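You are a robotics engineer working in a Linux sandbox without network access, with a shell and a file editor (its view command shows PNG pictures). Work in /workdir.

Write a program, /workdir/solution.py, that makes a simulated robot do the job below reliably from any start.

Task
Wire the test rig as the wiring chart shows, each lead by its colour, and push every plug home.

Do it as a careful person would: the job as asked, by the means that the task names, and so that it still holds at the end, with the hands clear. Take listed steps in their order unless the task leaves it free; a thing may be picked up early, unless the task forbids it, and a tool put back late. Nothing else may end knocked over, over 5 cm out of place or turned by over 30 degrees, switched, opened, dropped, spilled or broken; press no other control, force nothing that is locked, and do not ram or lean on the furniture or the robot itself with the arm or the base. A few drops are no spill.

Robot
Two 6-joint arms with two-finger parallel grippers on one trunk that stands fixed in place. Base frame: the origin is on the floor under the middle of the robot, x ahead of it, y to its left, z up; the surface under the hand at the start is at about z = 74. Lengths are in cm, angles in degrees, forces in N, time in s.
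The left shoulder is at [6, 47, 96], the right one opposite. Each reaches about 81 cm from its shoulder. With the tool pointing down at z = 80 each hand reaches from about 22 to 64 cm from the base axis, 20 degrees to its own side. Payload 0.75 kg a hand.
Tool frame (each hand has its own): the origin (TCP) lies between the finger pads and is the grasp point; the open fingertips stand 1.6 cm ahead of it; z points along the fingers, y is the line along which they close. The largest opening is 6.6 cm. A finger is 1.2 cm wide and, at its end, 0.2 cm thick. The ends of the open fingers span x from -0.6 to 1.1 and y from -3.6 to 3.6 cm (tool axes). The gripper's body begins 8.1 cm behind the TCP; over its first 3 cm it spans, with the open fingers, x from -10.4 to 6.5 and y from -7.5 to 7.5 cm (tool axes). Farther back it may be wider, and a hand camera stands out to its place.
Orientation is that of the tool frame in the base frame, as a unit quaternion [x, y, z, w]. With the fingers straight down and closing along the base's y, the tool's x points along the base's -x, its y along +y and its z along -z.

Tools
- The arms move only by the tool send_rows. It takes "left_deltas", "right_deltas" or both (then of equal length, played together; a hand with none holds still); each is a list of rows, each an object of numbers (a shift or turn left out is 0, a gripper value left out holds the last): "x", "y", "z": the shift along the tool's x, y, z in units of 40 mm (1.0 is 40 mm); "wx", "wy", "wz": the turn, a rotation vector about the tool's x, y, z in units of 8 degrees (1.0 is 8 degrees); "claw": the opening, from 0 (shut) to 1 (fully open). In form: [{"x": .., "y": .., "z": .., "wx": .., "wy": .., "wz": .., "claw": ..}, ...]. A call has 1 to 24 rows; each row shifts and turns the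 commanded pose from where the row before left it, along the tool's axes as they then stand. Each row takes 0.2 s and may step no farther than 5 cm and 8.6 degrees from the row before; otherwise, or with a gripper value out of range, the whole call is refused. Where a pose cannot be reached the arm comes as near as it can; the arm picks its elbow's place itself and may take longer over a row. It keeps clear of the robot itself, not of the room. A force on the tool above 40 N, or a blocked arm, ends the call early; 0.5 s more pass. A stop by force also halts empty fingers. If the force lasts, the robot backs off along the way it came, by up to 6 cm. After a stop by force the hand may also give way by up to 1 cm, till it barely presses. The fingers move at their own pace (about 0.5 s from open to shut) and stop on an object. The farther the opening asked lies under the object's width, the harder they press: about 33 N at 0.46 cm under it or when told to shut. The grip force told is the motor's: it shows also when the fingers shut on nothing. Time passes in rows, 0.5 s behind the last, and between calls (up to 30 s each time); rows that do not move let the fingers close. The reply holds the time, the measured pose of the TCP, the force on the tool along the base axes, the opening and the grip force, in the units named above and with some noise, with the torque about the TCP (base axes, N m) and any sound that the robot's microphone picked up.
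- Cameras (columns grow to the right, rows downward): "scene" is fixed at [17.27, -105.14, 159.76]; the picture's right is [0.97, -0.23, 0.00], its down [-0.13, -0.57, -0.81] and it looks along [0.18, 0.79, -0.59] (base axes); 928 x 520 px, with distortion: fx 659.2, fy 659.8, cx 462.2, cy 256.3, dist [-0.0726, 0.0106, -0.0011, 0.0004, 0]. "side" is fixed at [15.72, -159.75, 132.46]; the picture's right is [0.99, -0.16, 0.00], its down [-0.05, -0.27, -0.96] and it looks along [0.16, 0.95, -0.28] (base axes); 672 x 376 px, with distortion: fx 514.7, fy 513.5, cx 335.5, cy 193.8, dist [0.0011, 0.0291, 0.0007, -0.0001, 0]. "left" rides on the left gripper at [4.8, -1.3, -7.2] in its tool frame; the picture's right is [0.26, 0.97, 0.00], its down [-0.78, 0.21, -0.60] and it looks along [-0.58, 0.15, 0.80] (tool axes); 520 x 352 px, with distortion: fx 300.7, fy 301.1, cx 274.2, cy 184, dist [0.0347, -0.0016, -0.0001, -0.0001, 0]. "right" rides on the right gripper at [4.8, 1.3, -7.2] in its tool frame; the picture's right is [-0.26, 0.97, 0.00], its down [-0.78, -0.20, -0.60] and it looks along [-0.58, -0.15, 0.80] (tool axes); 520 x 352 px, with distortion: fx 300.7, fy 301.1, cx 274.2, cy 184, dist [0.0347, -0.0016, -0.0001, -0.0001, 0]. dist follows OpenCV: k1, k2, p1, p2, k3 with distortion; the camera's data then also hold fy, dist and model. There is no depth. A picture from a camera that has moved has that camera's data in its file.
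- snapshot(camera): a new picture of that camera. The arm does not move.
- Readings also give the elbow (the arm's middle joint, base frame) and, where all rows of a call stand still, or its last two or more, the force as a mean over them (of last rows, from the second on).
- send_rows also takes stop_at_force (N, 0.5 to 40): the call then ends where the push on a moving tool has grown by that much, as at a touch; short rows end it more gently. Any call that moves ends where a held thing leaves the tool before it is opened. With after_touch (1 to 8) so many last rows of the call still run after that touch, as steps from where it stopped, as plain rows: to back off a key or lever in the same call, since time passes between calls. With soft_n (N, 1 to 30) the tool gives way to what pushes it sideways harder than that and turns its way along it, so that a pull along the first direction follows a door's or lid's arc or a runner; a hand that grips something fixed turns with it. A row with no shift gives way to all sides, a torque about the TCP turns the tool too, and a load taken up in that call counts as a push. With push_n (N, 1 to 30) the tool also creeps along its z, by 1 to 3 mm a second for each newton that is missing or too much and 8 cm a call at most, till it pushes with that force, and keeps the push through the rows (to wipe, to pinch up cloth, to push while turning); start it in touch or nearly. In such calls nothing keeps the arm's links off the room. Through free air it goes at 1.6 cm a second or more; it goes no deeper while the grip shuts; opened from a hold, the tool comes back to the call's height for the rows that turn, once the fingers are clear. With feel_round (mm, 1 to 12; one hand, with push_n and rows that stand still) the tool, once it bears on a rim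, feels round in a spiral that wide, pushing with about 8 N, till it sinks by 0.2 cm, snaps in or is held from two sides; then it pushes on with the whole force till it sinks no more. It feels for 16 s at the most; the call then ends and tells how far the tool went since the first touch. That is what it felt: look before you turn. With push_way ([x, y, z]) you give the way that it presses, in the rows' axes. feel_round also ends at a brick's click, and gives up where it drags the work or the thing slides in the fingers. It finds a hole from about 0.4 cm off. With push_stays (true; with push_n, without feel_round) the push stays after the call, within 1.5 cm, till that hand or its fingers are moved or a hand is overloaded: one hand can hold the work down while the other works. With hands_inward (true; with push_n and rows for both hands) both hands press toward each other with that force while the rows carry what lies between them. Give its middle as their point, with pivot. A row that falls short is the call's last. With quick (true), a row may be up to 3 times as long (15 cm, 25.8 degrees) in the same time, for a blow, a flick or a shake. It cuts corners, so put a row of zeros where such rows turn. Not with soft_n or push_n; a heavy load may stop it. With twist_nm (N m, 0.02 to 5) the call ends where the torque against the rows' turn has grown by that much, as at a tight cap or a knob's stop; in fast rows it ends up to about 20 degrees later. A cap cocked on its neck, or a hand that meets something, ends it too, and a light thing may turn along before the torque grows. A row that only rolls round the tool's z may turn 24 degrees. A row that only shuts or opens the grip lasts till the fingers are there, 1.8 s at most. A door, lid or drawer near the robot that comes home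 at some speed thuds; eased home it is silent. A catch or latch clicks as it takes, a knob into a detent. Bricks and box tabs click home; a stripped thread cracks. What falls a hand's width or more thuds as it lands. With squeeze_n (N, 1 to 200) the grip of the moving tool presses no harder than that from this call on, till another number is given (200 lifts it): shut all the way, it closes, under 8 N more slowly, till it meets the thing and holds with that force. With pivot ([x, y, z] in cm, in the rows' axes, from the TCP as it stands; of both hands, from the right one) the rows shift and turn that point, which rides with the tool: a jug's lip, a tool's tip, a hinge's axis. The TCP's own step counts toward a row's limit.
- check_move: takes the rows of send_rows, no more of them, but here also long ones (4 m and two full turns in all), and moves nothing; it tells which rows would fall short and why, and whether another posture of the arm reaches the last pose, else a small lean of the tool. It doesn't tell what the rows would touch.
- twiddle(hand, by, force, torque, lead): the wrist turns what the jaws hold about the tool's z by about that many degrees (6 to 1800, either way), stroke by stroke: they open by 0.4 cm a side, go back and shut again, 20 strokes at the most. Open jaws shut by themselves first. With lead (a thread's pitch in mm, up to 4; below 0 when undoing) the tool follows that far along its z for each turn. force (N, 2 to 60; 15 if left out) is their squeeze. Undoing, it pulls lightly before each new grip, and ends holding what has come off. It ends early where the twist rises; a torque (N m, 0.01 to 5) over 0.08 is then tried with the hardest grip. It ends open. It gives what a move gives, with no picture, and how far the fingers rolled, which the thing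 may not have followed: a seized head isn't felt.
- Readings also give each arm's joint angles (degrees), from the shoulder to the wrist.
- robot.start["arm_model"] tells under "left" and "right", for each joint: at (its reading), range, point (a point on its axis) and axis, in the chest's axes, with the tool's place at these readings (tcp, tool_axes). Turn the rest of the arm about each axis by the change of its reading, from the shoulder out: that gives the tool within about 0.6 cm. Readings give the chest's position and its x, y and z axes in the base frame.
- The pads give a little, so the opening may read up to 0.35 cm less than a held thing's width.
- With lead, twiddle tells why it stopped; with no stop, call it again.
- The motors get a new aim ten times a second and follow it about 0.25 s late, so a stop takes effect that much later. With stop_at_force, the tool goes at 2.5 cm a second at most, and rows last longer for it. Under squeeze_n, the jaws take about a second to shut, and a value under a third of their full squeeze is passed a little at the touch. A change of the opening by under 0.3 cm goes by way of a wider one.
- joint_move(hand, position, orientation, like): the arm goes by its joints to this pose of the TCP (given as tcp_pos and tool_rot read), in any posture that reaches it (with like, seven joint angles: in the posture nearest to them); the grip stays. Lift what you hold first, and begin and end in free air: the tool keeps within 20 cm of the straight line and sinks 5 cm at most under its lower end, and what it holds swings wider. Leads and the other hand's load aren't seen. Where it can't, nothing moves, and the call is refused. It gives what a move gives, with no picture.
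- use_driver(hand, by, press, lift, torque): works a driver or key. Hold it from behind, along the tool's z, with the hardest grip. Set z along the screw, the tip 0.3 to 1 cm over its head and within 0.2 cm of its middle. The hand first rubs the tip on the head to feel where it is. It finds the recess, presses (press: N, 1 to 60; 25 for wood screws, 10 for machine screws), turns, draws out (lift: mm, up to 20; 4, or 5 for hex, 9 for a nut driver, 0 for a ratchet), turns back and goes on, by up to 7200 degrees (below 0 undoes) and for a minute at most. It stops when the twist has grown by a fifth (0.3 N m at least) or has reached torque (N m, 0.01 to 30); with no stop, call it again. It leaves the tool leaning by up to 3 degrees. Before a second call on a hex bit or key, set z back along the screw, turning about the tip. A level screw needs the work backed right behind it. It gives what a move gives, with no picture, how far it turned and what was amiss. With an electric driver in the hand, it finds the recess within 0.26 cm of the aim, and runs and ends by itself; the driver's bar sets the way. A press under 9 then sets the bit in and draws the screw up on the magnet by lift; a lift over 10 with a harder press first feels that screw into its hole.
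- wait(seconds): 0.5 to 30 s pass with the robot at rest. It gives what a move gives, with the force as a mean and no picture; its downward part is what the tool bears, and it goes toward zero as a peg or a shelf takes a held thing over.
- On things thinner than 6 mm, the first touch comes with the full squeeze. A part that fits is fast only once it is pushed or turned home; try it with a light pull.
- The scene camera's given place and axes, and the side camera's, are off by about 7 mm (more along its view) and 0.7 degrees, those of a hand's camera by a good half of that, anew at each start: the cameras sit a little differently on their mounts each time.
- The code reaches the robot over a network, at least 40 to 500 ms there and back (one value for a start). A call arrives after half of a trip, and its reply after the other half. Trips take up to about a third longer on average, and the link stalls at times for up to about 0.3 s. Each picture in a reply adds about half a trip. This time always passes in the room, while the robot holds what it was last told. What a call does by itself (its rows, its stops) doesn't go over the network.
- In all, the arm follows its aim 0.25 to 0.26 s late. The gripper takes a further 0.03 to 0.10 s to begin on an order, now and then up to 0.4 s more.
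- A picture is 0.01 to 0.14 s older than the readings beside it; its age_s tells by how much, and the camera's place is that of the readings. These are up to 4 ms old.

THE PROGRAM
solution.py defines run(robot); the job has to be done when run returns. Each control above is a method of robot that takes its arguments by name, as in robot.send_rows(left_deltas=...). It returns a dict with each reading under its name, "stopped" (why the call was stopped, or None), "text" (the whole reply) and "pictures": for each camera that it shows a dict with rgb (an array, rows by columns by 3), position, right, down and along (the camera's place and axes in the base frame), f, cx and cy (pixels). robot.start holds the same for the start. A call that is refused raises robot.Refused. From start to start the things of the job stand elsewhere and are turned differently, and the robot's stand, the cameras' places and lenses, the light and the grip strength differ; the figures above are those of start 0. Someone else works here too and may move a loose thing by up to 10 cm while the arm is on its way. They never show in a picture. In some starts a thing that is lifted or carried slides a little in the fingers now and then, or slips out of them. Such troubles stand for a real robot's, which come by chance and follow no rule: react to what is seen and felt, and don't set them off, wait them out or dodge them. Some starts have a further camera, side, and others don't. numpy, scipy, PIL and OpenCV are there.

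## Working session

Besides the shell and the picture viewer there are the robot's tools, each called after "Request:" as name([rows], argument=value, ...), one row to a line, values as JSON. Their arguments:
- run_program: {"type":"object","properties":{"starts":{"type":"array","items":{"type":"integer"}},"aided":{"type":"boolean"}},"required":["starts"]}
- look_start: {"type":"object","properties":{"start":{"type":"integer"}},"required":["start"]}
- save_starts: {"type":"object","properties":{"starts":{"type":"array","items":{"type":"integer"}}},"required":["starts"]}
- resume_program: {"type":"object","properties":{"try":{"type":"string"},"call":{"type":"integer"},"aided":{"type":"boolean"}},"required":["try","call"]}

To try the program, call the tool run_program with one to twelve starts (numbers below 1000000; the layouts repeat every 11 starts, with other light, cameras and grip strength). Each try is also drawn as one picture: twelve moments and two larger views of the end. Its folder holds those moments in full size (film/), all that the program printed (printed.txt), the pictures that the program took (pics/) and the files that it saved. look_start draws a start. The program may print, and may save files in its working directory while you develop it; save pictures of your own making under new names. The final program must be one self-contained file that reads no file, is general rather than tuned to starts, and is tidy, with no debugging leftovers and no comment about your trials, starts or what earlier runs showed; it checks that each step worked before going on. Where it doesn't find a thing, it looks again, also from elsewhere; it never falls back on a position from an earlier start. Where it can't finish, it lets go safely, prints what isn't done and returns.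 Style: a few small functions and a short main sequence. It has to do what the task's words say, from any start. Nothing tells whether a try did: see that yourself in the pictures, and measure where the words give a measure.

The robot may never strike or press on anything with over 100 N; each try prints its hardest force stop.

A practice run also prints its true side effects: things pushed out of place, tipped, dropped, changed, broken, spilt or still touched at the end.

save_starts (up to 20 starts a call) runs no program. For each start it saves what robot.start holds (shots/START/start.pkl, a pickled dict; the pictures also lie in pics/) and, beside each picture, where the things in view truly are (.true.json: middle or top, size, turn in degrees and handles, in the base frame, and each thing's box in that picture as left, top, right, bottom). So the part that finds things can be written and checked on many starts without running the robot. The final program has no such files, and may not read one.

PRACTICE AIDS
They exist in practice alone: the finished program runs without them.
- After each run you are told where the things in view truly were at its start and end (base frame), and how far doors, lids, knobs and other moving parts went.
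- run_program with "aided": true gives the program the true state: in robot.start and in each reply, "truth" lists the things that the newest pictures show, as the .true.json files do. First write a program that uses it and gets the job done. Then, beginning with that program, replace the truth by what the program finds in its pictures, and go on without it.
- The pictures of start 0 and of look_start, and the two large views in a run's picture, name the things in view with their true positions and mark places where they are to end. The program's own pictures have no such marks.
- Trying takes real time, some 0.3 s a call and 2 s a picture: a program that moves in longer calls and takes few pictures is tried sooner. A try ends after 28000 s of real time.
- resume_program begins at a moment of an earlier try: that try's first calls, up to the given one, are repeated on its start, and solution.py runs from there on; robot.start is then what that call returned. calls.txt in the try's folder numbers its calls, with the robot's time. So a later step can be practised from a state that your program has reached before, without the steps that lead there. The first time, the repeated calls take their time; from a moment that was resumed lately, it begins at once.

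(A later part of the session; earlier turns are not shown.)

```bash
cd /workdir && ls && cat mk.sh && cat build.py && wc -l src/*.py && diff -rq src src_026; ps aux | grep python | head
```

```text
__pycache__
ba.pkl
ba.py
base.py
build.py
cache
cal1.pkl
cal1.py
cal2.py
cal3.py
cal4.pkl
cal4.py
cams7.pkl
devnote.py
devrec.py
devrec_add.py
dv.py
e1.py
e2.py
e3.py
e4.py
ed1.py
fing.py
fing2.py
fr.py
jl.py
ll.py
mc.py
mk.sh
mm.py
mont.py
mx.py
nt.sh
od.py
p1.py
pics
pl1.py
plugs.pkl
replay.out
replay.py
rigfit.py
rl.py
runs
sc.py
sg.py
shots
sm.py
sol_020.py
solution.py
sq.py
src
src_015
src_018
src_020
src_022
src_023
src_024
src_025
src_026
start0
t1.py
t10.py
t11.py
t12.py
t13.py
t14.py
t15.py
t16.py
t17.py
t18.py
t19.py
t2.py
t20.py
t21.py
t22.py
t23.py
t24.py
t25.py
t26.py
t27.py
t28.py
t29.py
t3.py
t30.py
t31.py
t32.py
t33.py
t34.py
t35.py
t36.py
t37.py
t38.out
t38.py
t3b.py
t4.py
t5.py
t6.py
t7.py
t8.py
t9.py
t_ch.py
t_chart.py
t_cmd.py
t_crop.py
t_dims.py
t_k2.py
t_kp.py
t_plug.py
t_q.py
t_reg.py
t_side.py
top.py
v
vl.py
white.pkl
x1.py
x2.py
x20.py
x3.py
x4.py
x5.py
x6.py
x7.py
x8.py
xc.py
#!/bin/bash
cd /workdir; python build.py src/d_job.py src/e_lie.py src/e_plan.py src/f_work.py devnote.py devrec.py && python -m py_compile solution.py && python -m pyflakes solution.py 2>/dev/null | head
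import sys
mods=['src/a_head.py','src/b_view.py','src/b2_plugs.py','src/c_arm.py']+sys.argv[1:]
open('solution.py','w').write(''.join(open(m).read() for m in mods))
   126 src/a_head.py
   335 src/b2_plugs.py
   191 src/b_view.py
   254 src/c_arm.py
   382 src/d_job.py
   256 src/e_lie.py
   159 src/e_plan.py
   407 src/f_work.py
  2110 total
agent    10310  0.0  0.0   4320  2644 ?        S    06:08   0:00 grep python
```

```bash
cd /workdir && cat src/a_head.py src/b_view.py
```

```text
"""Wires the test rig as its wiring chart shows.

Each hand calibrates itself against the rig's sockets, so all work is planned in the rig's
frame: the origin is on the table under the controller's middle socket, x points into the
sockets, y to the left and z up. Lengths are in cm. Poses are 4x4 matrices. A plug's frame
sits in the middle of its body, with x towards its nose.
"""
from collections import Counter, namedtuple
from copy import copy
from functools import cache
from itertools import combinations, permutations, product

import cv2
import numpy as np
from scipy.spatial.transform import Rotation

TABLE_Z, TIME_LIMIT = 74.0, 1700

# The make of the rig: each device's middle, width, height with its knobs, face colour and kinds of socket.
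GREY, YELLOW, WHITE = (115, 118, 120), (205, 165, 20), (205, 203, 198)
BLACK, BLUE, STEEL = (42, 43, 47), (28, 75, 150), (150, 152, 156)
DEVICES = [
    ("SUPPLY", 37.96, 9.47, 7.47, GREY, ("dc", "dc")),
    ("SCANNER", 26.45, 9.18, 9.7, YELLOW, ("dc", "net")),
    ("CAMERA", 16.70, 5.86, 9.7, WHITE, ("usb",)),
    ("CONTROLLER", 0.0, 23.0, 8.12, BLACK, ("dc", "net", "usb", "usb", "net")),
    ("FORCE", -16.70, 5.85, 6.25, BLUE, ("usb",)),
    ("DRIVE", -26.41, 9.08, 10.0, BLACK, ("net", "jack")),
    ("STOP", -36.32, 6.30, 9.7, YELLOW, ("jack",)),
]
SOCKET_PITCH, SOCKET_Z, PLATE, FOOT_Z = 4.4, 3.15, (2.85, 2.46), 0.11
Socket = namedtuple("Socket", "name kind face y")
SOCKETS = [Socket(f"{name} socket {i + 1}", kind, face, middle + SOCKET_PITCH * ((len(kinds) - 1) / 2 - i))
           for name, middle, _, _, face, kinds in DEVICES for i, kind in enumerate(kinds)]

# The make of the plugs: the body's width and height, the nose's length, the hole's width and height.
Make = namedtuple("Make", "width height nose hole")
MAKES = {
    "dc": Make(1.3, 1.3, 1.0, (0.63, 0.63)),
    "jack": Make(1.2, 1.2, 1.4, (0.42, 0.42)),
    "usb": Make(1.8, 1.2, 1.0, (1.34, 0.57)),
    "net": Make(1.6, 1.4, 1.4, (1.31, 0.91)),
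    "usb on edge": Make(1.2, 1.8, 1.0, (0.57, 1.34)),
}
BODY, RELIEF, ROUNDING, CABLE_WIDTH, CABLE_LENGTH = 2.8, 1.0, 0.22, 0.4, 38.0
# The middle and half the width of each lead's range of hues.
HUES = {"red": (0, 13), "orange": (25, 13), "yellow": (58, 20), "green": (130, 26), "blue": (215, 26), "purple": (268, 26)}
COLOURS = [*HUES, "white"]
LOOKALIKES = {"yellow": YELLOW, "white": WHITE, "blue": BLUE}


# ---------------------------------------------------------------- geometry

def pose(rotation=np.eye(3), position=(0, 0, 0)):
    matrix = np.eye(4)
    matrix[:3, :3], matrix[:3, 3] = rotation, position
    return matrix


def shift(x=0.0, y=0.0, z=0.0):
    return pose(position=(x, y, z))


def turn(axis, degrees):
    return pose(Rotation.from_euler(axis, degrees, degrees=True).as_matrix())


def nudge(step):
    """The pose for a rotation vector followed by a shift."""
    return pose(cv2.Rodrigues(np.array(step[:3], float))[0], step[3:])


def step_between(start, end):
    """The rotation vector and shift that lead from one pose to another, in the first one's axes."""
    change = np.linalg.solve(start, end)
    return np.r_[Rotation.from_matrix(change[:3, :3]).as_rotvec(), change[:3, 3]]


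def carry(frame, points):
    return np.asarray(points, float) @ frame[:3, :3].T + frame[:3, 3]


def unit(vectors):
    return vectors / (np.linalg.norm(vectors, axis=-1, keepdims=True) + 1e-9)


def heading(frame):
    return np.degrees(np.arctan2(frame[1, 0], frame[0, 0]))


def dip(frame):
    return -np.degrees(np.arcsin(frame[2, 0]))


def distance(first, second):
    return np.linalg.norm(first[:3, 3] - second[:3, 3])


def grid(*axes):
    """All combinations of the values given for each axis, one to a row."""
    return np.stack(np.meshgrid(*axes, indexing="ij"), -1).reshape(-1, len(axes))


def spread(degrees, centimetres):
    """The covariance of a pose step from its standard deviations."""
    return np.diag(np.r_[np.radians(np.broadcast_to(degrees, 3)), np.broadcast_to(centimetres, 3)] ** 2)


def derivative(function, at, delta=1e-4):
    base = function(at)
    return np.stack([(function(at + delta * axis) - base) / delta for axis in np.eye(len(at))], -1)


def tool_pose(position, yaw=0.0, tilt=0.0):
    """Fingers down, leaning forward by tilt, with the hand's camera behind them."""
    return shift(*position) @ turn("z", yaw) @ turn("y", 180 - tilt)


def straight_line(start, end, pace):
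    """Tool poses at most so far apart; the hand never turns by way of facing the robot."""
    down = turn("y", 180)
    first, last = (np.r_[Rotation.from_matrix((each @ down)[:3, :3]).as_euler("ZYX"), each[:3, 3]] for each in (start, end))
    count = int(max(np.linalg.norm((last - first)[3:]) / pace, np.degrees(np.linalg.norm((last - first)[:3])) / 7)) + 1
    return [pose(Rotation.from_euler("ZYX", point[:3]).as_matrix(), point[3:]) @ down
            for point in np.linspace(first, last, count + 1)[1:]]


# ---------------------------------------------------------------- pictures

# Edge points with their tangents, outward directions, expected change of colour and weights.
Outline = namedtuple("Outline", "points tangents outward change weights")
Fit = namedtuple("Fit", "pose step information agreeing share")


class View:
    """A hand camera's picture, with the readings that belong to it."""

    def __init__(self, picture, joints, opening):
        self.picture, self.joints, self.opening = picture, joints, opening
        axes = np.array([picture["right"], picture["down"], picture["along"]]).T
        self.reported = pose(Rotation.from_matrix(axes).as_matrix(), picture["position"])
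        self.rgb = cv2.GaussianBlur(picture["rgb"].astype(np.float32), (0, 0), 0.7)
        self.clear = np.ones(self.rgb.shape[:2], np.float32)
        self.pose = None

    def pixels(self, frame, points):
        """Projects points of a frame that is given in the camera's axes."""
        points = carry(frame, points)
        flat = points[..., :2] / np.maximum(points[..., 2:], 0.5)
        radius = np.minimum((flat ** 2).sum(-1, keepdims=True), 3)
        lens = self.picture
        k1, k2 = lens.get("dist", (0, 0))[:2]
        focal = (lens["f"], lens.get("fy", lens["f"]))
        return flat * (1 + k1 * radius + k2 * radius ** 2) * focal + (lens["cx"], lens["cy"])

    def project(self, points):
        """Projects points of the rig's frame."""
        return self.pixels(np.linalg.inv(self.pose), points)

    def sees(self, pixels):
        return sample(self.clear, pixels, cv2.BORDER_CONSTANT) > 0.99

    def without(self, frame, solids, margin=4):
        """The same view with convex solids hidden; their frame is given in the camera's axes."""
        view = copy(self)
        view.clear = self.clear.copy()
        for corners in solids:
            if carry(frame, corners)[:, 2].min() > 0.5:
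                hull = cv2.convexHull(np.clip(self.pixels(frame, corners), -4000, 4000).round().astype(np.int32))
                cv2.fillConvexPoly(view.clear, hull, 0)
                cv2.polylines(view.clear, [hull], True, 0, 2 * margin)
        return view


def sample(image, pixels, border=cv2.BORDER_REPLICATE):
    """Interpolates an image at any array of pixel positions."""
    flat = np.asarray(pixels, np.float32).reshape(-1, 2)
    padded = np.concatenate([flat, np.zeros((256 - len(flat) % 256, 2), np.float32)])
    values = cv2.remap(image, padded.reshape(-1, 256, 2), None, cv2.INTER_LINEAR, borderMode=border)
    return values.reshape(-1, *image.shape[2:])[:len(flat)].reshape(pixels.shape[:-1] + image.shape[2:])


def edge_normals(view, frame, outline):
    pixels = view.pixels(frame, outline.points)
    along = view.pixels(frame, outline.points + 0.01 * outline.tangents) - pixels
    out = view.pixels(frame, outline.points + 0.01 * outline.outward) - pixels
    normals = unit(np.c_[along[:, 1], -along[:, 0]])
    return pixels, normals * np.sign((normals * out).sum(1, keepdims=True))


def find_edges(image, pixels, normals, change, reach):
    """Looks along each normal for the expected change; gives where it is and how strong."""
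    offsets = np.arange(-reach - 1, reach + 1.01, 0.5)
    profiles = sample(image, pixels[:, None] + offsets[:, None] * normals[:, None])
    slopes = np.atleast_3d(profiles[:, 2:] - profiles[:, :-2])
    response = np.einsum("ntc,nc->nt", slopes, change)
    before, here, after = response[:, :-2], response[:, 1:-1], response[:, 2:]
    peaks = here * ((here >= before) & (here > after))
    best = (peaks * np.exp(-0.5 * (offsets[2:-2] / reach) ** 2)).argmax(1)
    pick = np.arange(len(best)), best
    bend = np.minimum(before - 2 * here + after, -1e-6)
    offset = offsets[2:-2][best] + np.clip(0.25 * (before - after)[pick] / bend[pick], -0.25, 0.25)
    return pixels + offset[:, None] * normals, peaks[pick]


def fit_outline(view, image, guess, outline_at, covariance, reaches):
    """Moves a model, guessed in the camera's axes, until its outline lies on the image's edges."""
    prior, step, information = np.linalg.inv(covariance), np.zeros(6), np.zeros((6, 6))
    for reach in reaches:
        frame = guess @ nudge(step)
        outline = outline_at(frame)
        pixels, normals = edge_normals(view, frame, outline)
        seen = view.sees(pixels)
        found, strength = find_edges(image, pixels, normals, outline.change, reach)
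        usable = seen & (strength > 4)

        def misfit(trial):
            return ((view.pixels(guess @ nudge(trial), outline.points) - found) * normals).sum(1)

        slope = derivative(misfit, step)
        for tolerance in (reach, reach / 2, reach / 3, reach / 3):
            residual = misfit(step)
            weight = usable * outline.weights / (1 + (residual / tolerance) ** 2) ** 2
            information = slope.T @ (slope * weight[:, None])
            step = step - np.linalg.solve(information + prior, slope.T @ (weight * residual) + prior @ step)
    agreeing = int((usable & (abs(residual) < 1.2)).sum())
    return Fit(guess @ nudge(step), step, information, agreeing, agreeing / max(seen.sum(), 1))


# ---------------------------------------------------------------- the fingers

TIP_Z, TIP_FRONT, TIP_BACK = 1.65, -0.153, 0.8


def finger_corners(opening, side, up):
    """A finger's front inner and back outer edge, so far up from its tip."""
    return (np.array([TIP_FRONT - 0.352 * up, side * (opening / 2 + 0.094 * up), TIP_Z - up]),
            np.array([TIP_BACK + 0.204 * up, side * (opening / 2 + 0.276 + 0.422 * up), TIP_Z - up]))


def finger_outline(opening):
    rows = []
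    for side in (1, -1):
        front, back = finger_corners(opening, side, 0)
        to_front, to_back = np.array(finger_corners(opening, side, 1)) - (front, back)
        rows += [(front + (x, 0, 0), (1, 0, 0), (0, -side, 0)) for x in np.linspace(0.15, 0.8, 6)]
        rows += [(front + up * to_front, to_front, (-1, 0, 0)) for up in np.linspace(0.3, 3.5, 10)]
        rows += [(back + up * to_back, to_back, (0, 0, 1)) for up in np.linspace(0.2, 2.2, 10)]
    return Outline(*np.array(rows, float).transpose(1, 0, 2), np.ones((len(rows), 1)), np.full(len(rows), 4.0))


def finger_solids(opening, sides=(1, -1)):
    """The corners of each finger's blade and knuckle."""
    solids = []
    for side in sides:
        edges = [finger_corners(opening, side, up) for up in (0, 1.5, 3, 4.5, 6)]
        solids.append([(a[0], b[1], a[2]) for pair in edges for a in pair for b in pair])
        solids.append([(x, side * (opening / 2 + y), z) for x, z in ((2.1, -3.8), (2.7, -4.7), (0, -6)) for y in (0.55, 3.1)])
    return solids


# ---------------------------------------------------------------- the rig

def rig_outline():
    rows = []

    def add(y, z, dy, dz, change, weight):
        rows.append((0, y, z, 0, -dz, dy, 0, dy, dz, *unit(np.array(change, float)), weight))

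    def rectangle(y, size, change, counts):
        for sign in (1, -1):
            for t in np.linspace(-0.35, 0.35, counts[0]):
                add(y + t * size[0], SOCKET_Z + sign * size[1] / 2, 0, sign, change, 2)
            for t in np.linspace(-0.35, 0.35, counts[1]):
                add(y + sign * size[0] / 2, SOCKET_Z + t * size[1], sign, 0, change, 2)

    for name, middle, width, _, colour, _ in DEVICES:
        for y in np.arange(-width / 2 + 0.7, width / 2 - 0.5, 0.8):
            add(middle + y, FOOT_Z, 0, -1, np.subtract(STEEL, colour), 0.1)
        for socket in SOCKETS:
            if socket.name.startswith(name):
                hole = MAKES[socket.kind].hole
                rectangle(socket.y, PLATE, np.subtract(colour, STEEL), (6, 6))
                if hole[0] != hole[1]:
                    rectangle(socket.y, hole, (1, 1, 1), (4, 2))
                    continue
                for angle in np.arange(8) * np.pi / 4:
                    dy, dz = np.cos(angle), np.sin(angle)
                    add(socket.y + dy * hole[0] / 2, SOCKET_Z + dz * hole[0] / 2, dy, dz, (1, 1, 1), 2)
    table = np.array(rows)
    return Outline(table[:, :3], table[:, 3:6], table[:, 6:9], table[:, 9:12], table[:, 12])


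RIG = rig_outline()


def rig_guesses(view, guess, covariance, count):
    """Poses of the rig, within the covariance, whose outlines match the picture best."""
    smooth = cv2.GaussianBlur(view.rgb, (0, 0), 1.5)
    slopes = np.concatenate([cv2.Sobel(smooth, cv2.CV_32F, *way) / 8 for way in ((1, 0), (0, 1))], 2)
    slopes *= view.clear[..., None] / (np.linalg.norm(slopes, axis=2, keepdims=True) + 4)
    span, size = 20, np.array(view.clear.shape[::-1])
    slopes = np.pad(slopes[::2, ::2], ((2 * span + 1,) * 2, (2 * span + 1,) * 2, (0, 0)))
    trials = np.random.default_rng(0).multivariate_normal(np.zeros(6), covariance, count)
    scored = []
    for trial in trials:
        frame = guess @ nudge(trial)
        pixels, normals = edge_normals(view, frame, RIG)
        near = ((pixels > -2 * span) & (pixels < size + 2 * span - 2)).all(1)
        wanted = np.c_[RIG.change * normals[:, :1], RIG.change * normals[:, 1:]].astype(np.float32)
        score = np.zeros((2 * span + 1,) * 2, np.float32)
        for (x, y), want in zip((pixels[near] / 2).round().astype(int) + span + 1, wanted[near]):
            score += slopes[y:y + 2 * span + 1, x:x + 2 * span + 1] @ want
        down, right = (np.array(np.unravel_index(score.argmax(), score.shape)) - span) * 2 / view.picture["f"]
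        scored.append((score.max(), nudge((-down, right, 0, 0, 0, 0)) @ frame))
    return [frame for _, frame in sorted(scored, key=lambda item: -item[0])[:6]]
```

```bash
cd /workdir && cat src/b2_plugs.py
```

```text
# ---------------------------------------------------------------- colours

def table_points(view):
    """Where each pixel's ray meets the table, roughly; rays that miss it give far points."""
    rows, columns = np.indices(view.clear.shape)
    lens = view.picture
    rays = np.dstack([(columns - lens["cx"]) / lens["f"], (rows - lens["cy"]) / lens["f"], np.ones(rows.shape)])
    rays = rays @ view.pose[:3, :3].T
    return view.pose[:3, 3] - rays * view.pose[2, 3] / np.minimum(rays[..., 2:], -1e-3)


def hue_maps(balanced):
    """How much each pixel of a white-balanced image looks like each hue (0 to 1), and how vivid it is."""
    hue = cv2.cvtColor(balanced.astype(np.float32), cv2.COLOR_RGB2HSV)[..., 0]
    vivid = np.ptp(balanced, axis=2) / (balanced.max(2) + 0.15)
    maps = {}
    for colour, (centre, width) in HUES.items():
        off = abs((hue - centre + 180) % 360 - 180)
        maps[colour] = np.clip(vivid / 0.5, 0, 1) * np.clip((width - off) / 5 + 0.5, 0, 1)
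    return maps, vivid


def stands_out(grey, width, ratio):
    """Where something narrower than so many pixels is brighter than both its sides by this ratio (0 to 1)."""
    ground = cv2.morphologyEx(grey, cv2.MORPH_OPEN, np.ones((int(width) | 1,) * 2, np.uint8))
    return np.clip((grey / (ground + 1) - ratio) / 0.12, 0, 1)


def brighter(grey, ground, width):
    """How much brighter each pixel is than the ground within so many pixels usually is (0 to 1)."""
    small = cv2.resize(ground.astype(np.uint8), None, fx=0.25, fy=0.25)
    around = cv2.resize(cv2.medianBlur(small, int(width / 4) | 1), grey.shape[::-1]).astype(np.float32)
    return np.clip((grey - around) / np.minimum(0.3 * around, 0.8 * (256 - around)), 0, 1)


def colour_maps(view):
    """For each lead's colour, how much each pixel looks like it (0 to 1)."""
    floor = table_points(view)
    rgb, grey = view.rgb, view.rgb.mean(2)
    plain = (floor[..., 0] < -0.5) & (floor[..., 0] > -32) & (view.clear > 0)
    plain &= (np.ptp(rgb, axis=2) < 0.3 * grey) & (grey > 60)
    table = np.median(rgb[plain], axis=0) if plain.sum() > 500 else np.full(3, 150.0)
    maps, vivid = hue_maps(rgb / table)
    total, share = cv2.blur(np.dstack([grey * plain, plain]), (61, 61)).transpose(2, 0, 1)
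    ground = np.where(plain, grey, np.maximum(total / (share + 1e-3), table.mean()))
    pale, scale = np.clip((0.25 - vivid) / 0.08, 0, 1), 300 / view.pose[2, 3]
    maps["white"] = pale * brighter(grey, ground, 100)
    crisp = np.maximum(stands_out(grey, scale, 1.06), stands_out(grey, 2.3 * scale, 1.22))
    maps["surely white"] = np.minimum(np.maximum(maps["white"], pale * brighter(grey, ground, 2.2 * scale)), crisp)
    return {colour: values.astype(np.float32) for colour, values in maps.items()}


# ---------------------------------------------------------------- the chart

CHART_PITCH, CHART_RIM, CHART_GAP, CHART_BLOCK, CHART_SCALE = 2.23, 0.5, 0.2, 6.55, 4


def chart_pattern():
    """A picture of the chart's row of devices, and the column of each socket's plug symbol in it."""
    card, strips, columns = (215, 210, 200), [], []
    for *_, colour, kinds in DEVICES:
        strips.append(np.tile(card, (round(100 * CHART_GAP), 1)))
        left = sum(map(len, strips)) / 100 + CHART_RIM
        columns += [left + CHART_PITCH * (i + 0.5) for i in range(len(kinds))]
        strips.append(np.tile(colour, (round(100 * (CHART_PITCH * len(kinds) + 2 * CHART_RIM)), 1)))
    row = np.concatenate(strips + [np.tile(card, (100, 1))]).astype(np.float32)
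    pattern = np.tile(row, (round(CHART_SCALE * CHART_BLOCK) + 4, 1, 1))
    pattern[:2] = pattern[-2:] = card
    size = round(CHART_SCALE * len(row) / 100), len(pattern)
    return cv2.resize(pattern, size, interpolation=cv2.INTER_AREA), np.array(columns)


def find_chart(view):
    """The frame of the chart's row of devices: at its upper left corner, with y to the left and z up."""
    pattern, _ = chart_pattern()
    left, up = np.meshgrid(np.arange(38, -38, -1 / CHART_SCALE), np.arange(33, 13, -1 / CHART_SCALE))
    plane = np.dstack([0 * left, left, up])
    image = np.where(view.clear[..., None] > 0, view.rgb, view.rgb.mean((0, 1)))
    best = (0.45, None)
    for distance in np.arange(7, 20):
        for yaw in np.arange(-16, 17, 2):
            card = shift(distance) @ turn("z", yaw) @ turn("y", 30)
            scores = cv2.matchTemplate(sample(image, view.project(carry(card, plane))), pattern, cv2.TM_CCOEFF_NORMED)
            if scores.max() > best[0]:
                corner = plane[np.unravel_index(scores.argmax(), scores.shape)]
                best = scores.max(), card @ shift(*corner + np.array([0, 0.5, -1.5]) / CHART_SCALE)
    return best[1]


def symbol_colours(view):
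    """The colour of each socket's plug symbol on the chart, or None where this view doesn't show it."""
    chart = find_chart(view)
    if chart is None:
        return [None] * len(SOCKETS)
    columns = chart_pattern()[1]
    symbols = view.project(carry(chart, [[(0, -column, dz - CHART_BLOCK) for dz in (-0.4, 0, 0.4)] for column in columns]))
    paper = view.project(carry(chart, [(0, -column - 1.1, -CHART_BLOCK - 1.6) for column in columns]))
    if not view.sees(paper).any():
        return [None] * len(SOCKETS)
    balanced = sample(view.rgb, symbols) / np.median(sample(view.rgb, paper[view.sees(paper)]), axis=0)
    maps, vivid = hue_maps(balanced)
    maps["white"] = (vivid < 0.2) & (balanced.mean(2) > 0.7)
    scores = np.array([maps[colour].mean(1) for colour in COLOURS]).T
    return [COLOURS[row.argmax()] if row.max() > 0.5 and seen.all() else None
            for row, seen in zip(scores, view.sees(symbols))]


# ---------------------------------------------------------------- the plugs

Plug = namedtuple("Plug", "colour kind pose quality view")


def body_corners(kind, inset=0.0):
    make = MAKES[kind]
    half = np.array([BODY, make.width, make.height]) / 2 - inset
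    return half * (np.indices((2, 2, 2)).reshape(3, 8).T * 2 - 1)


def seated(socket, gap=0.0, above=0.0):
    """The pose of a plug that is home in a socket, or so far before and above that."""
    return shift(-BODY / 2 - gap, socket.y, SOCKET_Z + above)


def beside_body(points, eye, kind, margin=0.08):
    """Whether an eye sees these points beside a plug's body, all given in the plug's frame."""
    sight = points[:, None] + np.linspace(-4, 4, 41)[:, None] * unit(eye - points)[:, None]
    return ~(abs(sight) < body_corners(kind).max(0) + margin).all(2).any(1)


def plug_outline(frame, kind):
    """The silhouette of a plug's rounded body and its strain relief, for a pose in the camera's axes."""
    eye = np.linalg.inv(frame)[:3, 3]
    corners = body_corners(kind, ROUNDING)
    in_camera = carry(frame, corners)
    flat = (in_camera[:, :2] / in_camera[:, 2:]).astype(np.float32)
    hull = corners[cv2.convexHull(flat * 100, returnPoints=False)[:, 0]]
    rows = []
    for start, end in zip(hull, np.roll(hull, -1, 0)):
        out = unit(np.cross(end - start, start - eye))
        out *= np.sign(out @ start)
        count = int(np.linalg.norm(end - start) / 0.2) + 1
        rows += [(point + ROUNDING * out, end - start, out) for point in np.linspace(start, end, count)]
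    rows = np.array(rows)
    tail = np.c_[-BODY / 2 - np.linspace(0.2, 2.0, 8), np.zeros((8, 2))]
    from_tail = np.linalg.norm(np.cross(tail - eye, unit(rows[:, :1] - eye)), axis=2).min(1)
    out = unit(np.cross((1, 0, 0), eye))
    relief = np.array([((-BODY / 2 - back, 0, 0) + way * out * (0.42 - 0.15 * back), (1, 0, 0), way * out)
                       for back in np.linspace(0.45, 0.9, 3) * RELIEF for way in (1, -1)])
    rows = np.concatenate([rows[from_tail > 0.5], relief[beside_body(relief[:, 0], eye, kind)]])
    return Outline(*rows.transpose(1, 0, 2), -np.ones((len(rows), 1)), np.ones(len(rows)))


class Tint:
    """A view as it shows one lead's colour; what other leads cover counts as hidden."""

    def __init__(self, view, colour, kind):
        self.view, self.colour, self.kind = copy(view), colour, kind
        others = np.max([view.maps[other] for other in HUES if other != colour], axis=0)
        self.likeness = view.maps[colour]
        self.view.clear = view.clear * (others < 0.7)
        self.edges = 100 * (np.log(view.rgb.mean(2) + 20) * 2 if colour == "white" else self.likeness)

    def share(self, pixels):
        """How much of the colour these pixels show, along their last axis; hidden ones count as doubtful."""
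        seen = self.view.sees(pixels)
        return ((sample(self.likeness, pixels) * seen).sum(-1) + 0.25) / (seen.sum(-1) + 0.5)

    def fit(self, guess, covariance, reach):
        """Refines a plug's pose in the camera's axes."""
        return fit_outline(self.view, self.edges, guess, lambda frame: plug_outline(frame, self.kind), covariance,
                           (reach, reach * 0.6, 3, 2))

    def filled(self, frame):
        """How well the colour fills the body of a plug, given in the camera's axes."""
        return self.share(self.view.pixels(frame, plug_probes(self.kind)[0]))

    def solid(self, frame):
        """The same for close views, where white plugs are too large to stand out from their surroundings."""
        return 1.0 if self.colour == "white" else self.filled(frame)

    def trailing(self, frame):
        """How well the colour goes on behind a plug, given in the camera's axes."""
        tail = np.array([(-BODY / 2 - back, side, 0) for back in np.linspace(0.3, 1.9, 9) for side in (-0.1, 0.1)])
        return self.share(self.view.pixels(frame, tail[beside_body(tail, np.linalg.inv(frame)[:3, 3], self.kind)]))


def plug_probes(kind):
    """Points on a plug's body, on its tail, off its ends and along each of its sides."""
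    make = MAKES[kind]
    side, top = make.width / 2, make.height / 2
    body = [(x, y, top - 0.1) for x in np.linspace(-1.15, 1.15, 6) for y in np.linspace(-1, 1, 3) * (side - 0.22)]
    tail = [(-BODY / 2 - back, 0, -0.05 * back) for back in (0.5, 0.8, 1.1, 1.5, 2.0, 2.5)]
    ends = [(x, y, top) for x in (1.8, 2.3) for y in (-0.4, 0.4)] + [(x, y, 0) for x in (-2.2, -2.7) for y in (-0.7, 0.7)]
    sides = [[(x, y, 0) for x in np.linspace(-1.4, 1.4, 4)] for y in (-side - 0.7, side + 0.7)]
    return [np.array(points) for points in (body, tail, ends, *sides)]


def guess_plugs(tint, spot):
    """Lying poses near a spot that explain a colour well, each with how well it does."""
    offsets = np.linspace(-1.2, 1.2, 11)
    yaw, x, y = grid(np.arange(0, 360, 8), offsets + spot[0], offsets + spot[1]).T
    turns = Rotation.from_euler("z", yaw[:, None], degrees=True).as_matrix()
    places = np.c_[x, y, np.full(len(x), MAKES[tint.kind].height / 2)]
    pixels = [tint.view.project(probes @ turns.transpose(0, 2, 1) + places[:, None]) for probes in plug_probes(tint.kind)]
    body, tail, ends, *sides = map(tint.share, pixels)
    score = body + 0.5 * tail - 0.6 * ends - 0.5 * np.min(sides, 0) - 0.1 * np.max(sides, 0)
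    score += 0.3 * (tint.view.sees(pixels[0]).mean(1) - 1)
    apart = np.linalg.norm(places - places[score.argmax()], axis=1) > 1.1
    return [(pose(turns[best], places[best]), score[best]) for best in (score.argmax(), (score * apart).argmax())]


def thick_spots(tint):
    """Places on the table where a colour is wider than a cable."""
    view, cell = tint.view, 0.125
    eye = view.pose[:3, 3]
    radius = min(1.8 * eye[2], 40)
    x, y = np.meshgrid(np.arange(eye[0] - radius / 2, min(eye[0] + radius, 0), cell),
                       np.arange(eye[1] - radius, eye[1] + radius, cell))
    cells = np.dstack([x, y, np.full(x.shape, 0.65)])
    shown = sample(tint.likeness * view.clear, view.project(cells), cv2.BORDER_CONSTANT) > 0.5
    shown &= np.hypot(x - eye[0], y - eye[1]) < radius
    mask = cv2.morphologyEx(shown.astype(np.uint8), cv2.MORPH_CLOSE, np.ones((3, 3), np.uint8))
    depth = cv2.distanceTransform(np.pad(mask, 1), cv2.DIST_L2, 5)[1:-1, 1:-1] * cell
    depth, spots = cv2.GaussianBlur(depth, (0, 0), 1.0), []
    while depth.max() > 0.38 and len(spots) < 8:
        spots.append(cells[np.unravel_index(depth.argmax(), depth.shape)])
        depth[np.hypot(x - spots[-1][0], y - spots[-1][1]) < 1.4] = 0
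    return spots


def likelihood(tint, fit):
    """How well a fitted plug matches the picture (0 to 1); a side that touches its twin shows no edge."""
    outline = plug_outline(fit.pose, tint.kind)
    shown = tint.view.sees(tint.view.pixels(fit.pose, outline.points))
    merged = sample(tint.likeness, tint.view.pixels(fit.pose, outline.points + 0.25 * outline.outward)) > 0.6
    edges = min(fit.share / (1 - min(0.7 * (merged & shown).sum() / max(shown.sum(), 1), 0.25)), 1)
    return edges * min(shown.mean() / 0.8, 1)


def lying_plug(tint, guess):
    """The pose and quality of a plug that lies about here, turned round if its cable leaves by the other end."""
    view = tint.view
    reach = max(4, 100 / np.linalg.norm(guess[:3, 3] - view.pose[:3, 3]))
    fit = tint.fit(np.linalg.solve(view.pose, guess), spread((3, 2, 8), (0.4, 0.4, 0.06)), reach)
    ends = fit.pose, fit.pose @ turn("z", 180)
    trailing = [tint.trailing(end) for end in ends]
    if trailing[1] - trailing[0] > np.interp(guess[0, 3], (-7, -4), (0, 0.4)) * guess[0, 0]:
        fit = tint.fit(ends[1], spread((3, 2, 5), (0.3, 0.3, 0.06)), 4)
    return view.pose @ fit.pose, likelihood(tint, fit) * tint.filled(fit.pose) * min(0.5 + np.ptp(trailing), 1)


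def shapes(kind):
    """The ways that a kind of plug can lie and look, each with its likelihood."""
    return [(shape, 1.0 if shape == kind else 0.85) for shape in MAKES if shape.startswith(kind)]


def find_plugs(view, colour, kind, least):
    """The plugs of one colour that lie on the table in this view, the clearest first."""
    if view.pose[0, 3] > -1:
        return []
    tint, guesses, fitted, plugs = Tint(view, colour, kind), [], [], []
    scored = [each for spot in thick_spots(tint) for each in guess_plugs(tint, spot)]
    for guess, score in sorted(scored, key=lambda each: -each[1]):
        if score > 0.6 and guess[0, 3] < -0.6 and all(distance(guess, other) > 0.8 for other in guesses):
            guesses.append(guess)
    for shape, weight in shapes(kind):
        tint = Tint(view, colour, shape)
        for guess in guesses:
            found, quality = lying_plug(tint, shift(z=MAKES[shape].height / 2 - guess[2, 3]) @ guess)
            fitted.append(Plug(colour, kind, found, weight * quality, view))
    for plug in sorted(fitted, key=lambda each: -each.quality):
        if plug.quality > least and not any(overlap(plug, other) for other in plugs):
            plugs.append(plug)
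    return plugs


def overlap(plug, other):
    x, y, _ = abs(np.linalg.solve(plug.pose, other.pose)[:3, 3])
    return x < BODY - 0.3 and y < 0.8 * MAKES[plug.kind].width


def plug_in_depth(view, plug):
    """The true pose of a plug that was taken to lie on the table, from a second view; None if that doesn't show it.

    A white plug's edges are faint against the table, so it takes more to overrule the first view.
    """
    sight = plug.view.pose[:3, 3] - plug.pose[:3, 3]
    flat = shift(*plug.pose[:3, 3]) @ turn("z", heading(plug.pose))
    faint = plug.colour == "white"
    best, raised = (0.4, plug.pose if faint and plug.quality > 0.45 else None), 0.6 if faint else 0.8
    for shape, weight in shapes(plug.kind):
        tint = Tint(view, plug.colour, shape)
        for height, pitch in [(0, 0), *grid(np.arange(0.4, 3.7, 0.5), (0, 20, -20))]:
            guess = np.linalg.solve(view.pose, shift(*sight * height / sight[2]) @ flat @ turn("y", pitch))
            fit = tint.fit(guess, spread((12, 10, 8), 0.25) if height else spread((4, 4, 6), (0.25, 0.25, 0.06)), 7)
            quality = weight * likelihood(tint, fit) * tint.solid(fit.pose) * (raised if height else 1)
            if quality > best[0] and abs(dip(view.pose @ fit.pose)) < 35:
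                best = quality, view.pose @ fit.pose
    note("depth", best[0], best[1] is not None and step_between(flat, best[1]) * (57, 57, 57, 1, 1, 1))
    return best[1]


def held_plug(view, plug, expected):
    """The pose in the camera's axes of a plug between the fingers, which may have slid or tipped there."""
    tint = Tint(view, plug.colour, plug.kind)
    best = (0.35, expected)
    for along, up, pitch in [(0, 0, 0), (0.5, 0, 0), (-0.5, 0, 0), (0, -0.4, 0), (0, 0, 15), (0, 0, -15)]:
        guess = expected @ shift(along, 0, up) @ turn("y", pitch)
        fit = tint.fit(guess, spread((1, 4, 1), (0.25, 0.04, 0.15)), 9)
        quality = fit.share * tint.solid(fit.pose) * (0.9 if along or up or pitch else 1)
        if quality > best[0]:
            best = quality, fit.pose
    note("held", best[0])
    return best[1]


def socket_gap(view, socket, colour):
    """How far a plug stands out of its socket: infinite if it is gone, None if this view doesn't tell."""
    tint, home = Tint(view, colour, socket.kind), np.linalg.solve(view.pose, seated(socket))
    hole = view.project([(0, socket.y + y, SOCKET_Z + z) for y in (-0.1, 0.1) for z in (-0.1, 0.1)])
    sight = unit(np.linalg.inv(home)[:3, 3])
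    if not tint.view.sees(hole).all() or home[2, 3] > 27 or sight[0] > -0.25 or sight[2] < 0.25:
        return None
    plate = view.project([(0, socket.y + y, SOCKET_Z + 0.9) for y in (-1.15, 1.15)])
    if tint.share(hole) < 0.3 and sample(view.rgb, hole).mean() < 0.6 * sample(view.rgb, plate).mean():
        return np.inf
    if home[2, 3] > 22 or not view.sees(view.pixels(home, body_corners(socket.kind))).all():
        return None
    fits = [tint.fit(home @ shift(-gap), spread((1.5, 4, 4), (0.3, 0.1, 0.03)), 6) for gap in (0, 0.6)]
    fit = fits[0] if fits[0].agreeing > 0.9 * fits[1].agreeing else fits[1]
    front = carry(view.pose @ fit.pose, (BODY / 2, 0, 0))
    note("seat", socket.name, fit.agreeing, fit.share, tint.filled(fit.pose), front - (0, socket.y, SOCKET_Z), heading(view.pose @ fit.pose), home[2, 3])
    return -front[0] - 0.08 * (colour == "white") if fit.share > 0.5 and fit.agreeing >= 15 else None
```

```bash
cd /workdir && cat src/c_arm.py
```

```text
# ---------------------------------------------------------------- the arms

JOINTS = [0, 1, 3, 4, 5, 6]
# How far a joint's command leads it when it moves, and how far each N cm of load bends it.
FRICTION_PLAY = np.radians([0.17, 0.8, 0.5, 0.1, 0.15, 0.1])
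SOFTNESS = np.radians(0.01) / np.array([1.4, 5.0, 4.0, 1.5, 3.0, 1.0])
# What a hand has to learn: its joints' offsets, its camera's mount and where the rig stands.
CALIBRATION_SPREAD = np.r_[np.radians([1.2, 0.8, 0.6, 4.0, 1.8, 2.5]), np.radians([0.35] * 3), [0.35] * 3,
                           np.radians([0.15, 0.15, 2.0]), 4.0, 4.0, 0.25]
VIEW_SLACK = spread(0.08, 0.03)
FULL_OPENING, TRAVEL_HEIGHT = 6.6, 9.0


class Mishap(Exception):
    """A step didn't work out."""


class Arm:
    """One arm, moved in the rig's frame and corrected by what its camera sees."""

    def __init__(self, robot, side):
        self.robot, self.side = robot, side
        self.sign = 1 if side == "left" else -1
        model = robot.start["arm_model"][side]
        chest = pose(np.array(robot.start["chest axes"]).T, robot.start["chest position"])
        self.pivots = carry(chest, model["point"])[JOINTS]
        self.axes = unit(np.array(model["axis"])[JOINTS]) @ chest[:3, :3].T
        self.rest = np.radians(model["at"])[JOINTS]
        self.limits = np.radians(model["range"])[JOINTS]
        self.rest_pose = chest @ pose(Rotation.from_matrix(np.array(model["tool_axes"]).T).as_matrix(), model["tcp"])
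        self.read(robot.start)
        self.lead, self.strain, self.told, self.sounds = np.zeros(6), np.zeros(6), None, Counter()
        camera = View(robot.start["pictures"][side], self.joints, self.opening).reported
        self.mount = np.linalg.solve(self.reported, camera)
        self.forget()

    def forget(self):
        self.calibration, self.skew = np.zeros(18), 0.0
        self.covariance = np.diag(CALIBRATION_SPREAD ** 2)
        self.rig_guess = shift(54, 4, TABLE_Z)

    def read(self, reply):
        side = self.side
        self.reply = reply
        self.reported = pose(Rotation.from_quat(reply[side + "_tool_rot"]).as_matrix(), reply[side + "_tcp_pos"])
        self.joints = np.radians(reply[side + "_joint angles"])[JOINTS]
        self.opening = reply[side + "_gripper_width"]
        self.force = np.array(reply[side + "_force"])

    # Kinematics

    def chain(self, joints):
        """The tool's pose in the base frame, and how each joint turns and shifts it along its own axes."""
        frame, pivots, axes = np.eye(4), [], []
        for pivot, axis, angle in zip(self.pivots, self.axes, joints - self.rest):
            pivots.append(carry(frame, pivot))
            axes.append(frame[:3, :3] @ axis)
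            rotation = cv2.Rodrigues(axis * angle)[0]
            frame = frame @ pose(rotation, pivot - rotation @ pivot)
        tool, axes = frame @ self.rest_pose, np.array(axes)
        return tool, np.c_[axes @ tool[:3, :3], np.cross(axes, tool[:3, 3] - pivots) @ tool[:3, :3]].T

    def correction(self, joints, calibration):
        """Takes a pose as reported at these joint readings to the true one in the rig's frame."""
        rig = self.rig_guess @ nudge(calibration[12:])
        return np.linalg.solve(rig, self.chain(joints + calibration[:6])[0]) @ np.linalg.inv(self.chain(joints)[0])

    @property
    def tool(self):
        return self.correction(self.joints, self.calibration) @ self.reported

    @property
    def flipped(self):
        return self.joints[4] < 0 or abs(self.joints[3]) > np.radians(125)

    @property
    def shoulder(self):
        return carry(np.linalg.inv(self.rig_guess @ nudge(self.calibration[12:])), self.pivots[1])

    def tool_in_camera(self, calibration=None):
        calibration = self.calibration if calibration is None else calibration
        return np.linalg.inv(self.mount @ nudge(calibration[6:12]))

    def camera(self, view, calibration):
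        return self.correction(view.joints, calibration) @ view.reported @ nudge(calibration[6:12])

    def solve(self, target):
        """The joint readings for a true tool pose, elbow up; one that is too far off is drawn nearer."""
        goal = self.rig_guess @ nudge(self.calibration[12:]) @ target
        wrist = carry(goal, np.linalg.solve(self.rest_pose, np.r_[self.pivots[4], 1])[:3])
        shoulder, elbow, rest_wrist = self.pivots[[1, 2, 4]]
        upper, fore = np.linalg.norm(elbow - shoulder), np.linalg.norm(rest_wrist - elbow)

        def posture(point):
            dx, dy, dz = point - shoulder
            length = np.sqrt(dx * dx + dy * dy + dz * dz)
            lift = np.arccos(np.clip((upper ** 2 + length ** 2 - fore ** 2) / (2 * upper * length), -1, 1))
            bend = np.arccos(np.clip((upper ** 2 + fore ** 2 - length ** 2) / (2 * upper * fore), -1, 1))
            return np.array([-self.sign * np.arctan2(dy, dx), -np.arcsin(dz / length) - lift, bend * -1])

        excess = unit(wrist - shoulder) * max(np.linalg.norm(wrist - shoulder) - (upper + fore - 0.8), 0)
        goal, wrist = shift(*-excess) @ goal, wrist - excess
        joints = np.r_[self.rest[:3] + posture(wrist) - posture(rest_wrist), 0, 0, 0]
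        straight = self.chain(joints)[0][:3, :3]
        roll, pitch = self.chain(joints)[1][:3, 3], self.chain(joints)[1][:3, 4]
        frame = np.c_[pitch, np.cross(roll, pitch), roll]
        angles = Rotation.from_matrix(frame.T @ straight.T @ goal[:3, :3] @ frame).as_euler("ZXZ")
        joints[3:] = angles * (1, 1, np.sign(self.chain(joints)[1][:3, 5] @ roll))
        for _ in range(3):
            tool, slope = self.chain(joints)
            joints += np.linalg.solve(slope.T @ slope + 1e-4 * np.eye(6), slope.T @ step_between(tool, goal))
        return joints - self.calibration[:6]

    def margin(self, target, twist=80):
        """How far a pose stays from the joints' ends, a stretched elbow and a wrist that may flip, in degrees."""
        joints = self.solve(target)
        room = np.minimum(joints - self.limits[:, 0], self.limits[:, 1] - joints).min()
        elbow, forearm, wrist = np.degrees(joints[2:5])
        return min(np.degrees(room), elbow - 25, twist - abs(forearm), wrist - max(10, 0.6 * abs(forearm) - 33))

    # Motion

    def send(self, rows):
        for first in range(0, len(rows), 24):
            try:
                self.read(self.robot.send_rows(**{self.side + "_deltas": rows[first:first + 24]}))
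            except self.robot.Refused as refusal:
                raise Mishap(refusal) from refusal
            self.sounds.update(sound for sound in ("snap", "pop") if sound in self.reply["text"].partition("heard")[2])
            if self.reply["stopped"]:
                self.lead, self.strain = np.zeros(6), np.zeros(6)
                raise Mishap(self.reply["stopped"])

    def move(self, *targets, pace=3.0, claw=None, push=0.0):
        """Goes straight through true tool poses, taking up each joint's friction as it reverses.

        On the last leg the joints are wound up so as to push squarely towards the rig, by so many N.
        A tool that is pushing goes on from where it was told to be.
        """
        start, joints = self.told if self.strain.any() else (self.tool, self.solve(self.tool))
        aims, strain = [joints + self.lead + self.strain], self.strain
        for target in targets:
            line = straight_line(start, target, pace)
            for count, point in enumerate(line, 1):
                change = self.solve(point) - joints
                change[(change * self.lead <= 0) & (abs(change) < np.radians(0.12))] = 0
                lead = np.where(change != 0, np.sign(change) * FRICTION_PLAY, self.lead)
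                if len(aims) == 1 and abs(lead - self.lead).max() > np.radians(0.3):
                    aims.append(joints + lead + strain)
                joints, self.lead = joints + change, lead
                if target is targets[-1]:
                    load = self.chain(joints + self.calibration[:6])[1][3:].T @ (push * target[0, :3])
                    self.strain = strain * (1 - count / len(line)) + SOFTNESS * load * count / len(line)
                aims.append(joints + lead + self.strain)
            start = target
        self.told = start, joints
        commands = [self.chain(aim)[0] for aim in aims]
        rows = [row for pair in zip(commands, commands[1:]) for row in rows_for(step_between(*pair))]
        if claw is not None:
            rows[0]["claw"] = claw / FULL_OPENING
        self.send(rows)

    def travel(self, target, height=TRAVEL_HEIGHT, **options):
        """Goes to a pose by way of free air, above the plugs and back from the rig."""
        ends = self.tool, target
        raised = [shift(min(-6.5 - end[0, 3], 0), 0, max(height - end[2, 3], 0)) @ end for end in ends]
        self.move(*(raised if distance(*ends) > 4 else []), target, pace=4, **options)

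    def grip(self, opening):
        self.send([{"claw": float(np.clip(opening / FULL_OPENING, 0, 1))}])

    def unwind(self, target):
        """Swings a wrist that has flipped over back to its usual posture, at a pose in free air."""
        joints = self.solve(target)
        goal = self.chain(joints)[0]
        try:
            self.read(self.robot.joint_move(hand=self.side, position=goal[:3, 3].tolist(),
                                            orientation=Rotation.from_matrix(goal[:3, :3]).as_quat().tolist(),
                                            like=np.insert(np.degrees(joints), 2, 0).tolist()))
        except self.robot.Refused as refusal:
            raise Mishap(refusal) from refusal

    # Looking

    def picture(self):
        view = View(self.robot.snapshot(camera=self.side)["pictures"][self.side], self.joints, self.opening)
        view.pose = self.camera(view, self.calibration)
        return view

    def learn(self, predict, measured, information):
        """Updates the calibration from a measured pose that predict() derives from it."""
        start = estimate = self.calibration
        for _ in range(3):
            slope = derivative(lambda trial: step_between(measured, predict(trial)), estimate)
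            error = step_between(measured, predict(estimate)) + slope @ (start - estimate)
            doubt = slope @ self.covariance @ slope.T + np.linalg.inv(information + 1e-4 * np.eye(6))
            gain = self.covariance @ slope.T @ np.linalg.inv(doubt)
            estimate = start - gain @ error
        self.calibration, self.covariance = estimate, self.covariance - gain @ slope @ self.covariance

    def learn_mount(self, views):
        """Finds how the camera sits from the outline of the open fingers."""
        view = View(views[0].picture, views[0].joints, views[0].opening)
        backdrop = np.percentile([other.rgb.mean(2) for other in views], 75, axis=0)
        image = (100 * np.log(backdrop + 60)).astype(np.float32)
        outline = finger_outline(view.opening)
        fit = fit_outline(view, image, self.tool_in_camera(), lambda _: outline, spread(0.35, 0.5),
                          (30, 24, 16, 10, 6, 3, 3))
        if fit.share > 0.6:
            self.learn(self.tool_in_camera, fit.pose, fit.information)
        return fit.share > 0.6

    def register(self, view):
        """Matches the rig's sockets in a view, learns from it and places the view; tells whether it did."""
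        def predict(calibration):
            return np.linalg.inv(self.camera(view, calibration))

        guess = predict(self.calibration)
        view.pose = np.linalg.inv(guess)
        slope = derivative(lambda trial: step_between(guess, predict(trial)), self.calibration)
        lever = derivative(lambda step: step_between(guess, nudge(step) @ guess), np.zeros(6))
        slack = lever @ VIEW_SLACK @ lever.T
        covariance = slope @ self.covariance @ slope.T + slack
        seen = RIG.points[view.sees(view.project(RIG.points))]
        if len(seen) < 30:
            return False
        wander = derivative(lambda step: view.pixels(guess @ nudge(step), seen), np.zeros(6))
        doubt = np.sqrt(np.median(np.einsum("nij,jk,nik->n", wander, covariance, wander)))
        for widening, least_points, least_share in ((1, 30, 0.5), (8, 60, 0.75)):
            allowed = widening ** 2 * covariance
            starts = [guess] if widening * doubt < 3 else rig_guesses(view, guess, allowed, int(min(3 * widening * doubt, 200)))
            fits = [fit_outline(view, view.rgb, start, lambda _: RIG, allowed, (7, 4, 3, 2)) for start in starts]
            fit = max(fits, key=lambda each: each.agreeing)
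            note("reg", widening, round(doubt, 1), fit.agreeing, round(fit.share, 2), np.round(view.pose[:3, 3] - np.linalg.inv(fit.pose)[:3, 3], 2), quiet=fit.share > 0.6 and widening == 1)
            if fit.agreeing >= least_points and fit.share >= least_share:
                self.learn(predict, fit.pose, np.linalg.inv(np.linalg.inv(fit.information + 1e-4 * np.eye(6)) + slack))
                view.pose = self.camera(view, self.calibration)
                return True
            if doubt > 3:
                break
        return False

    def past_fingers(self, view):
        return view.without(self.tool_in_camera(), finger_solids(view.opening))


def rows_for(step):
    """Rows of send_rows for one step of the commanded pose."""
    count = int(max(np.linalg.norm(step[3:]) / 4.6, np.degrees(np.linalg.norm(step[:3])) / 8.2)) + 1
    part = step / count
    values = np.r_[np.degrees(part[:3]) / 8, part[3:] / 4]
    return [dict(zip(("wx", "wy", "wz", "x", "y", "z"), map(float, values))) for _ in range(count)]
```

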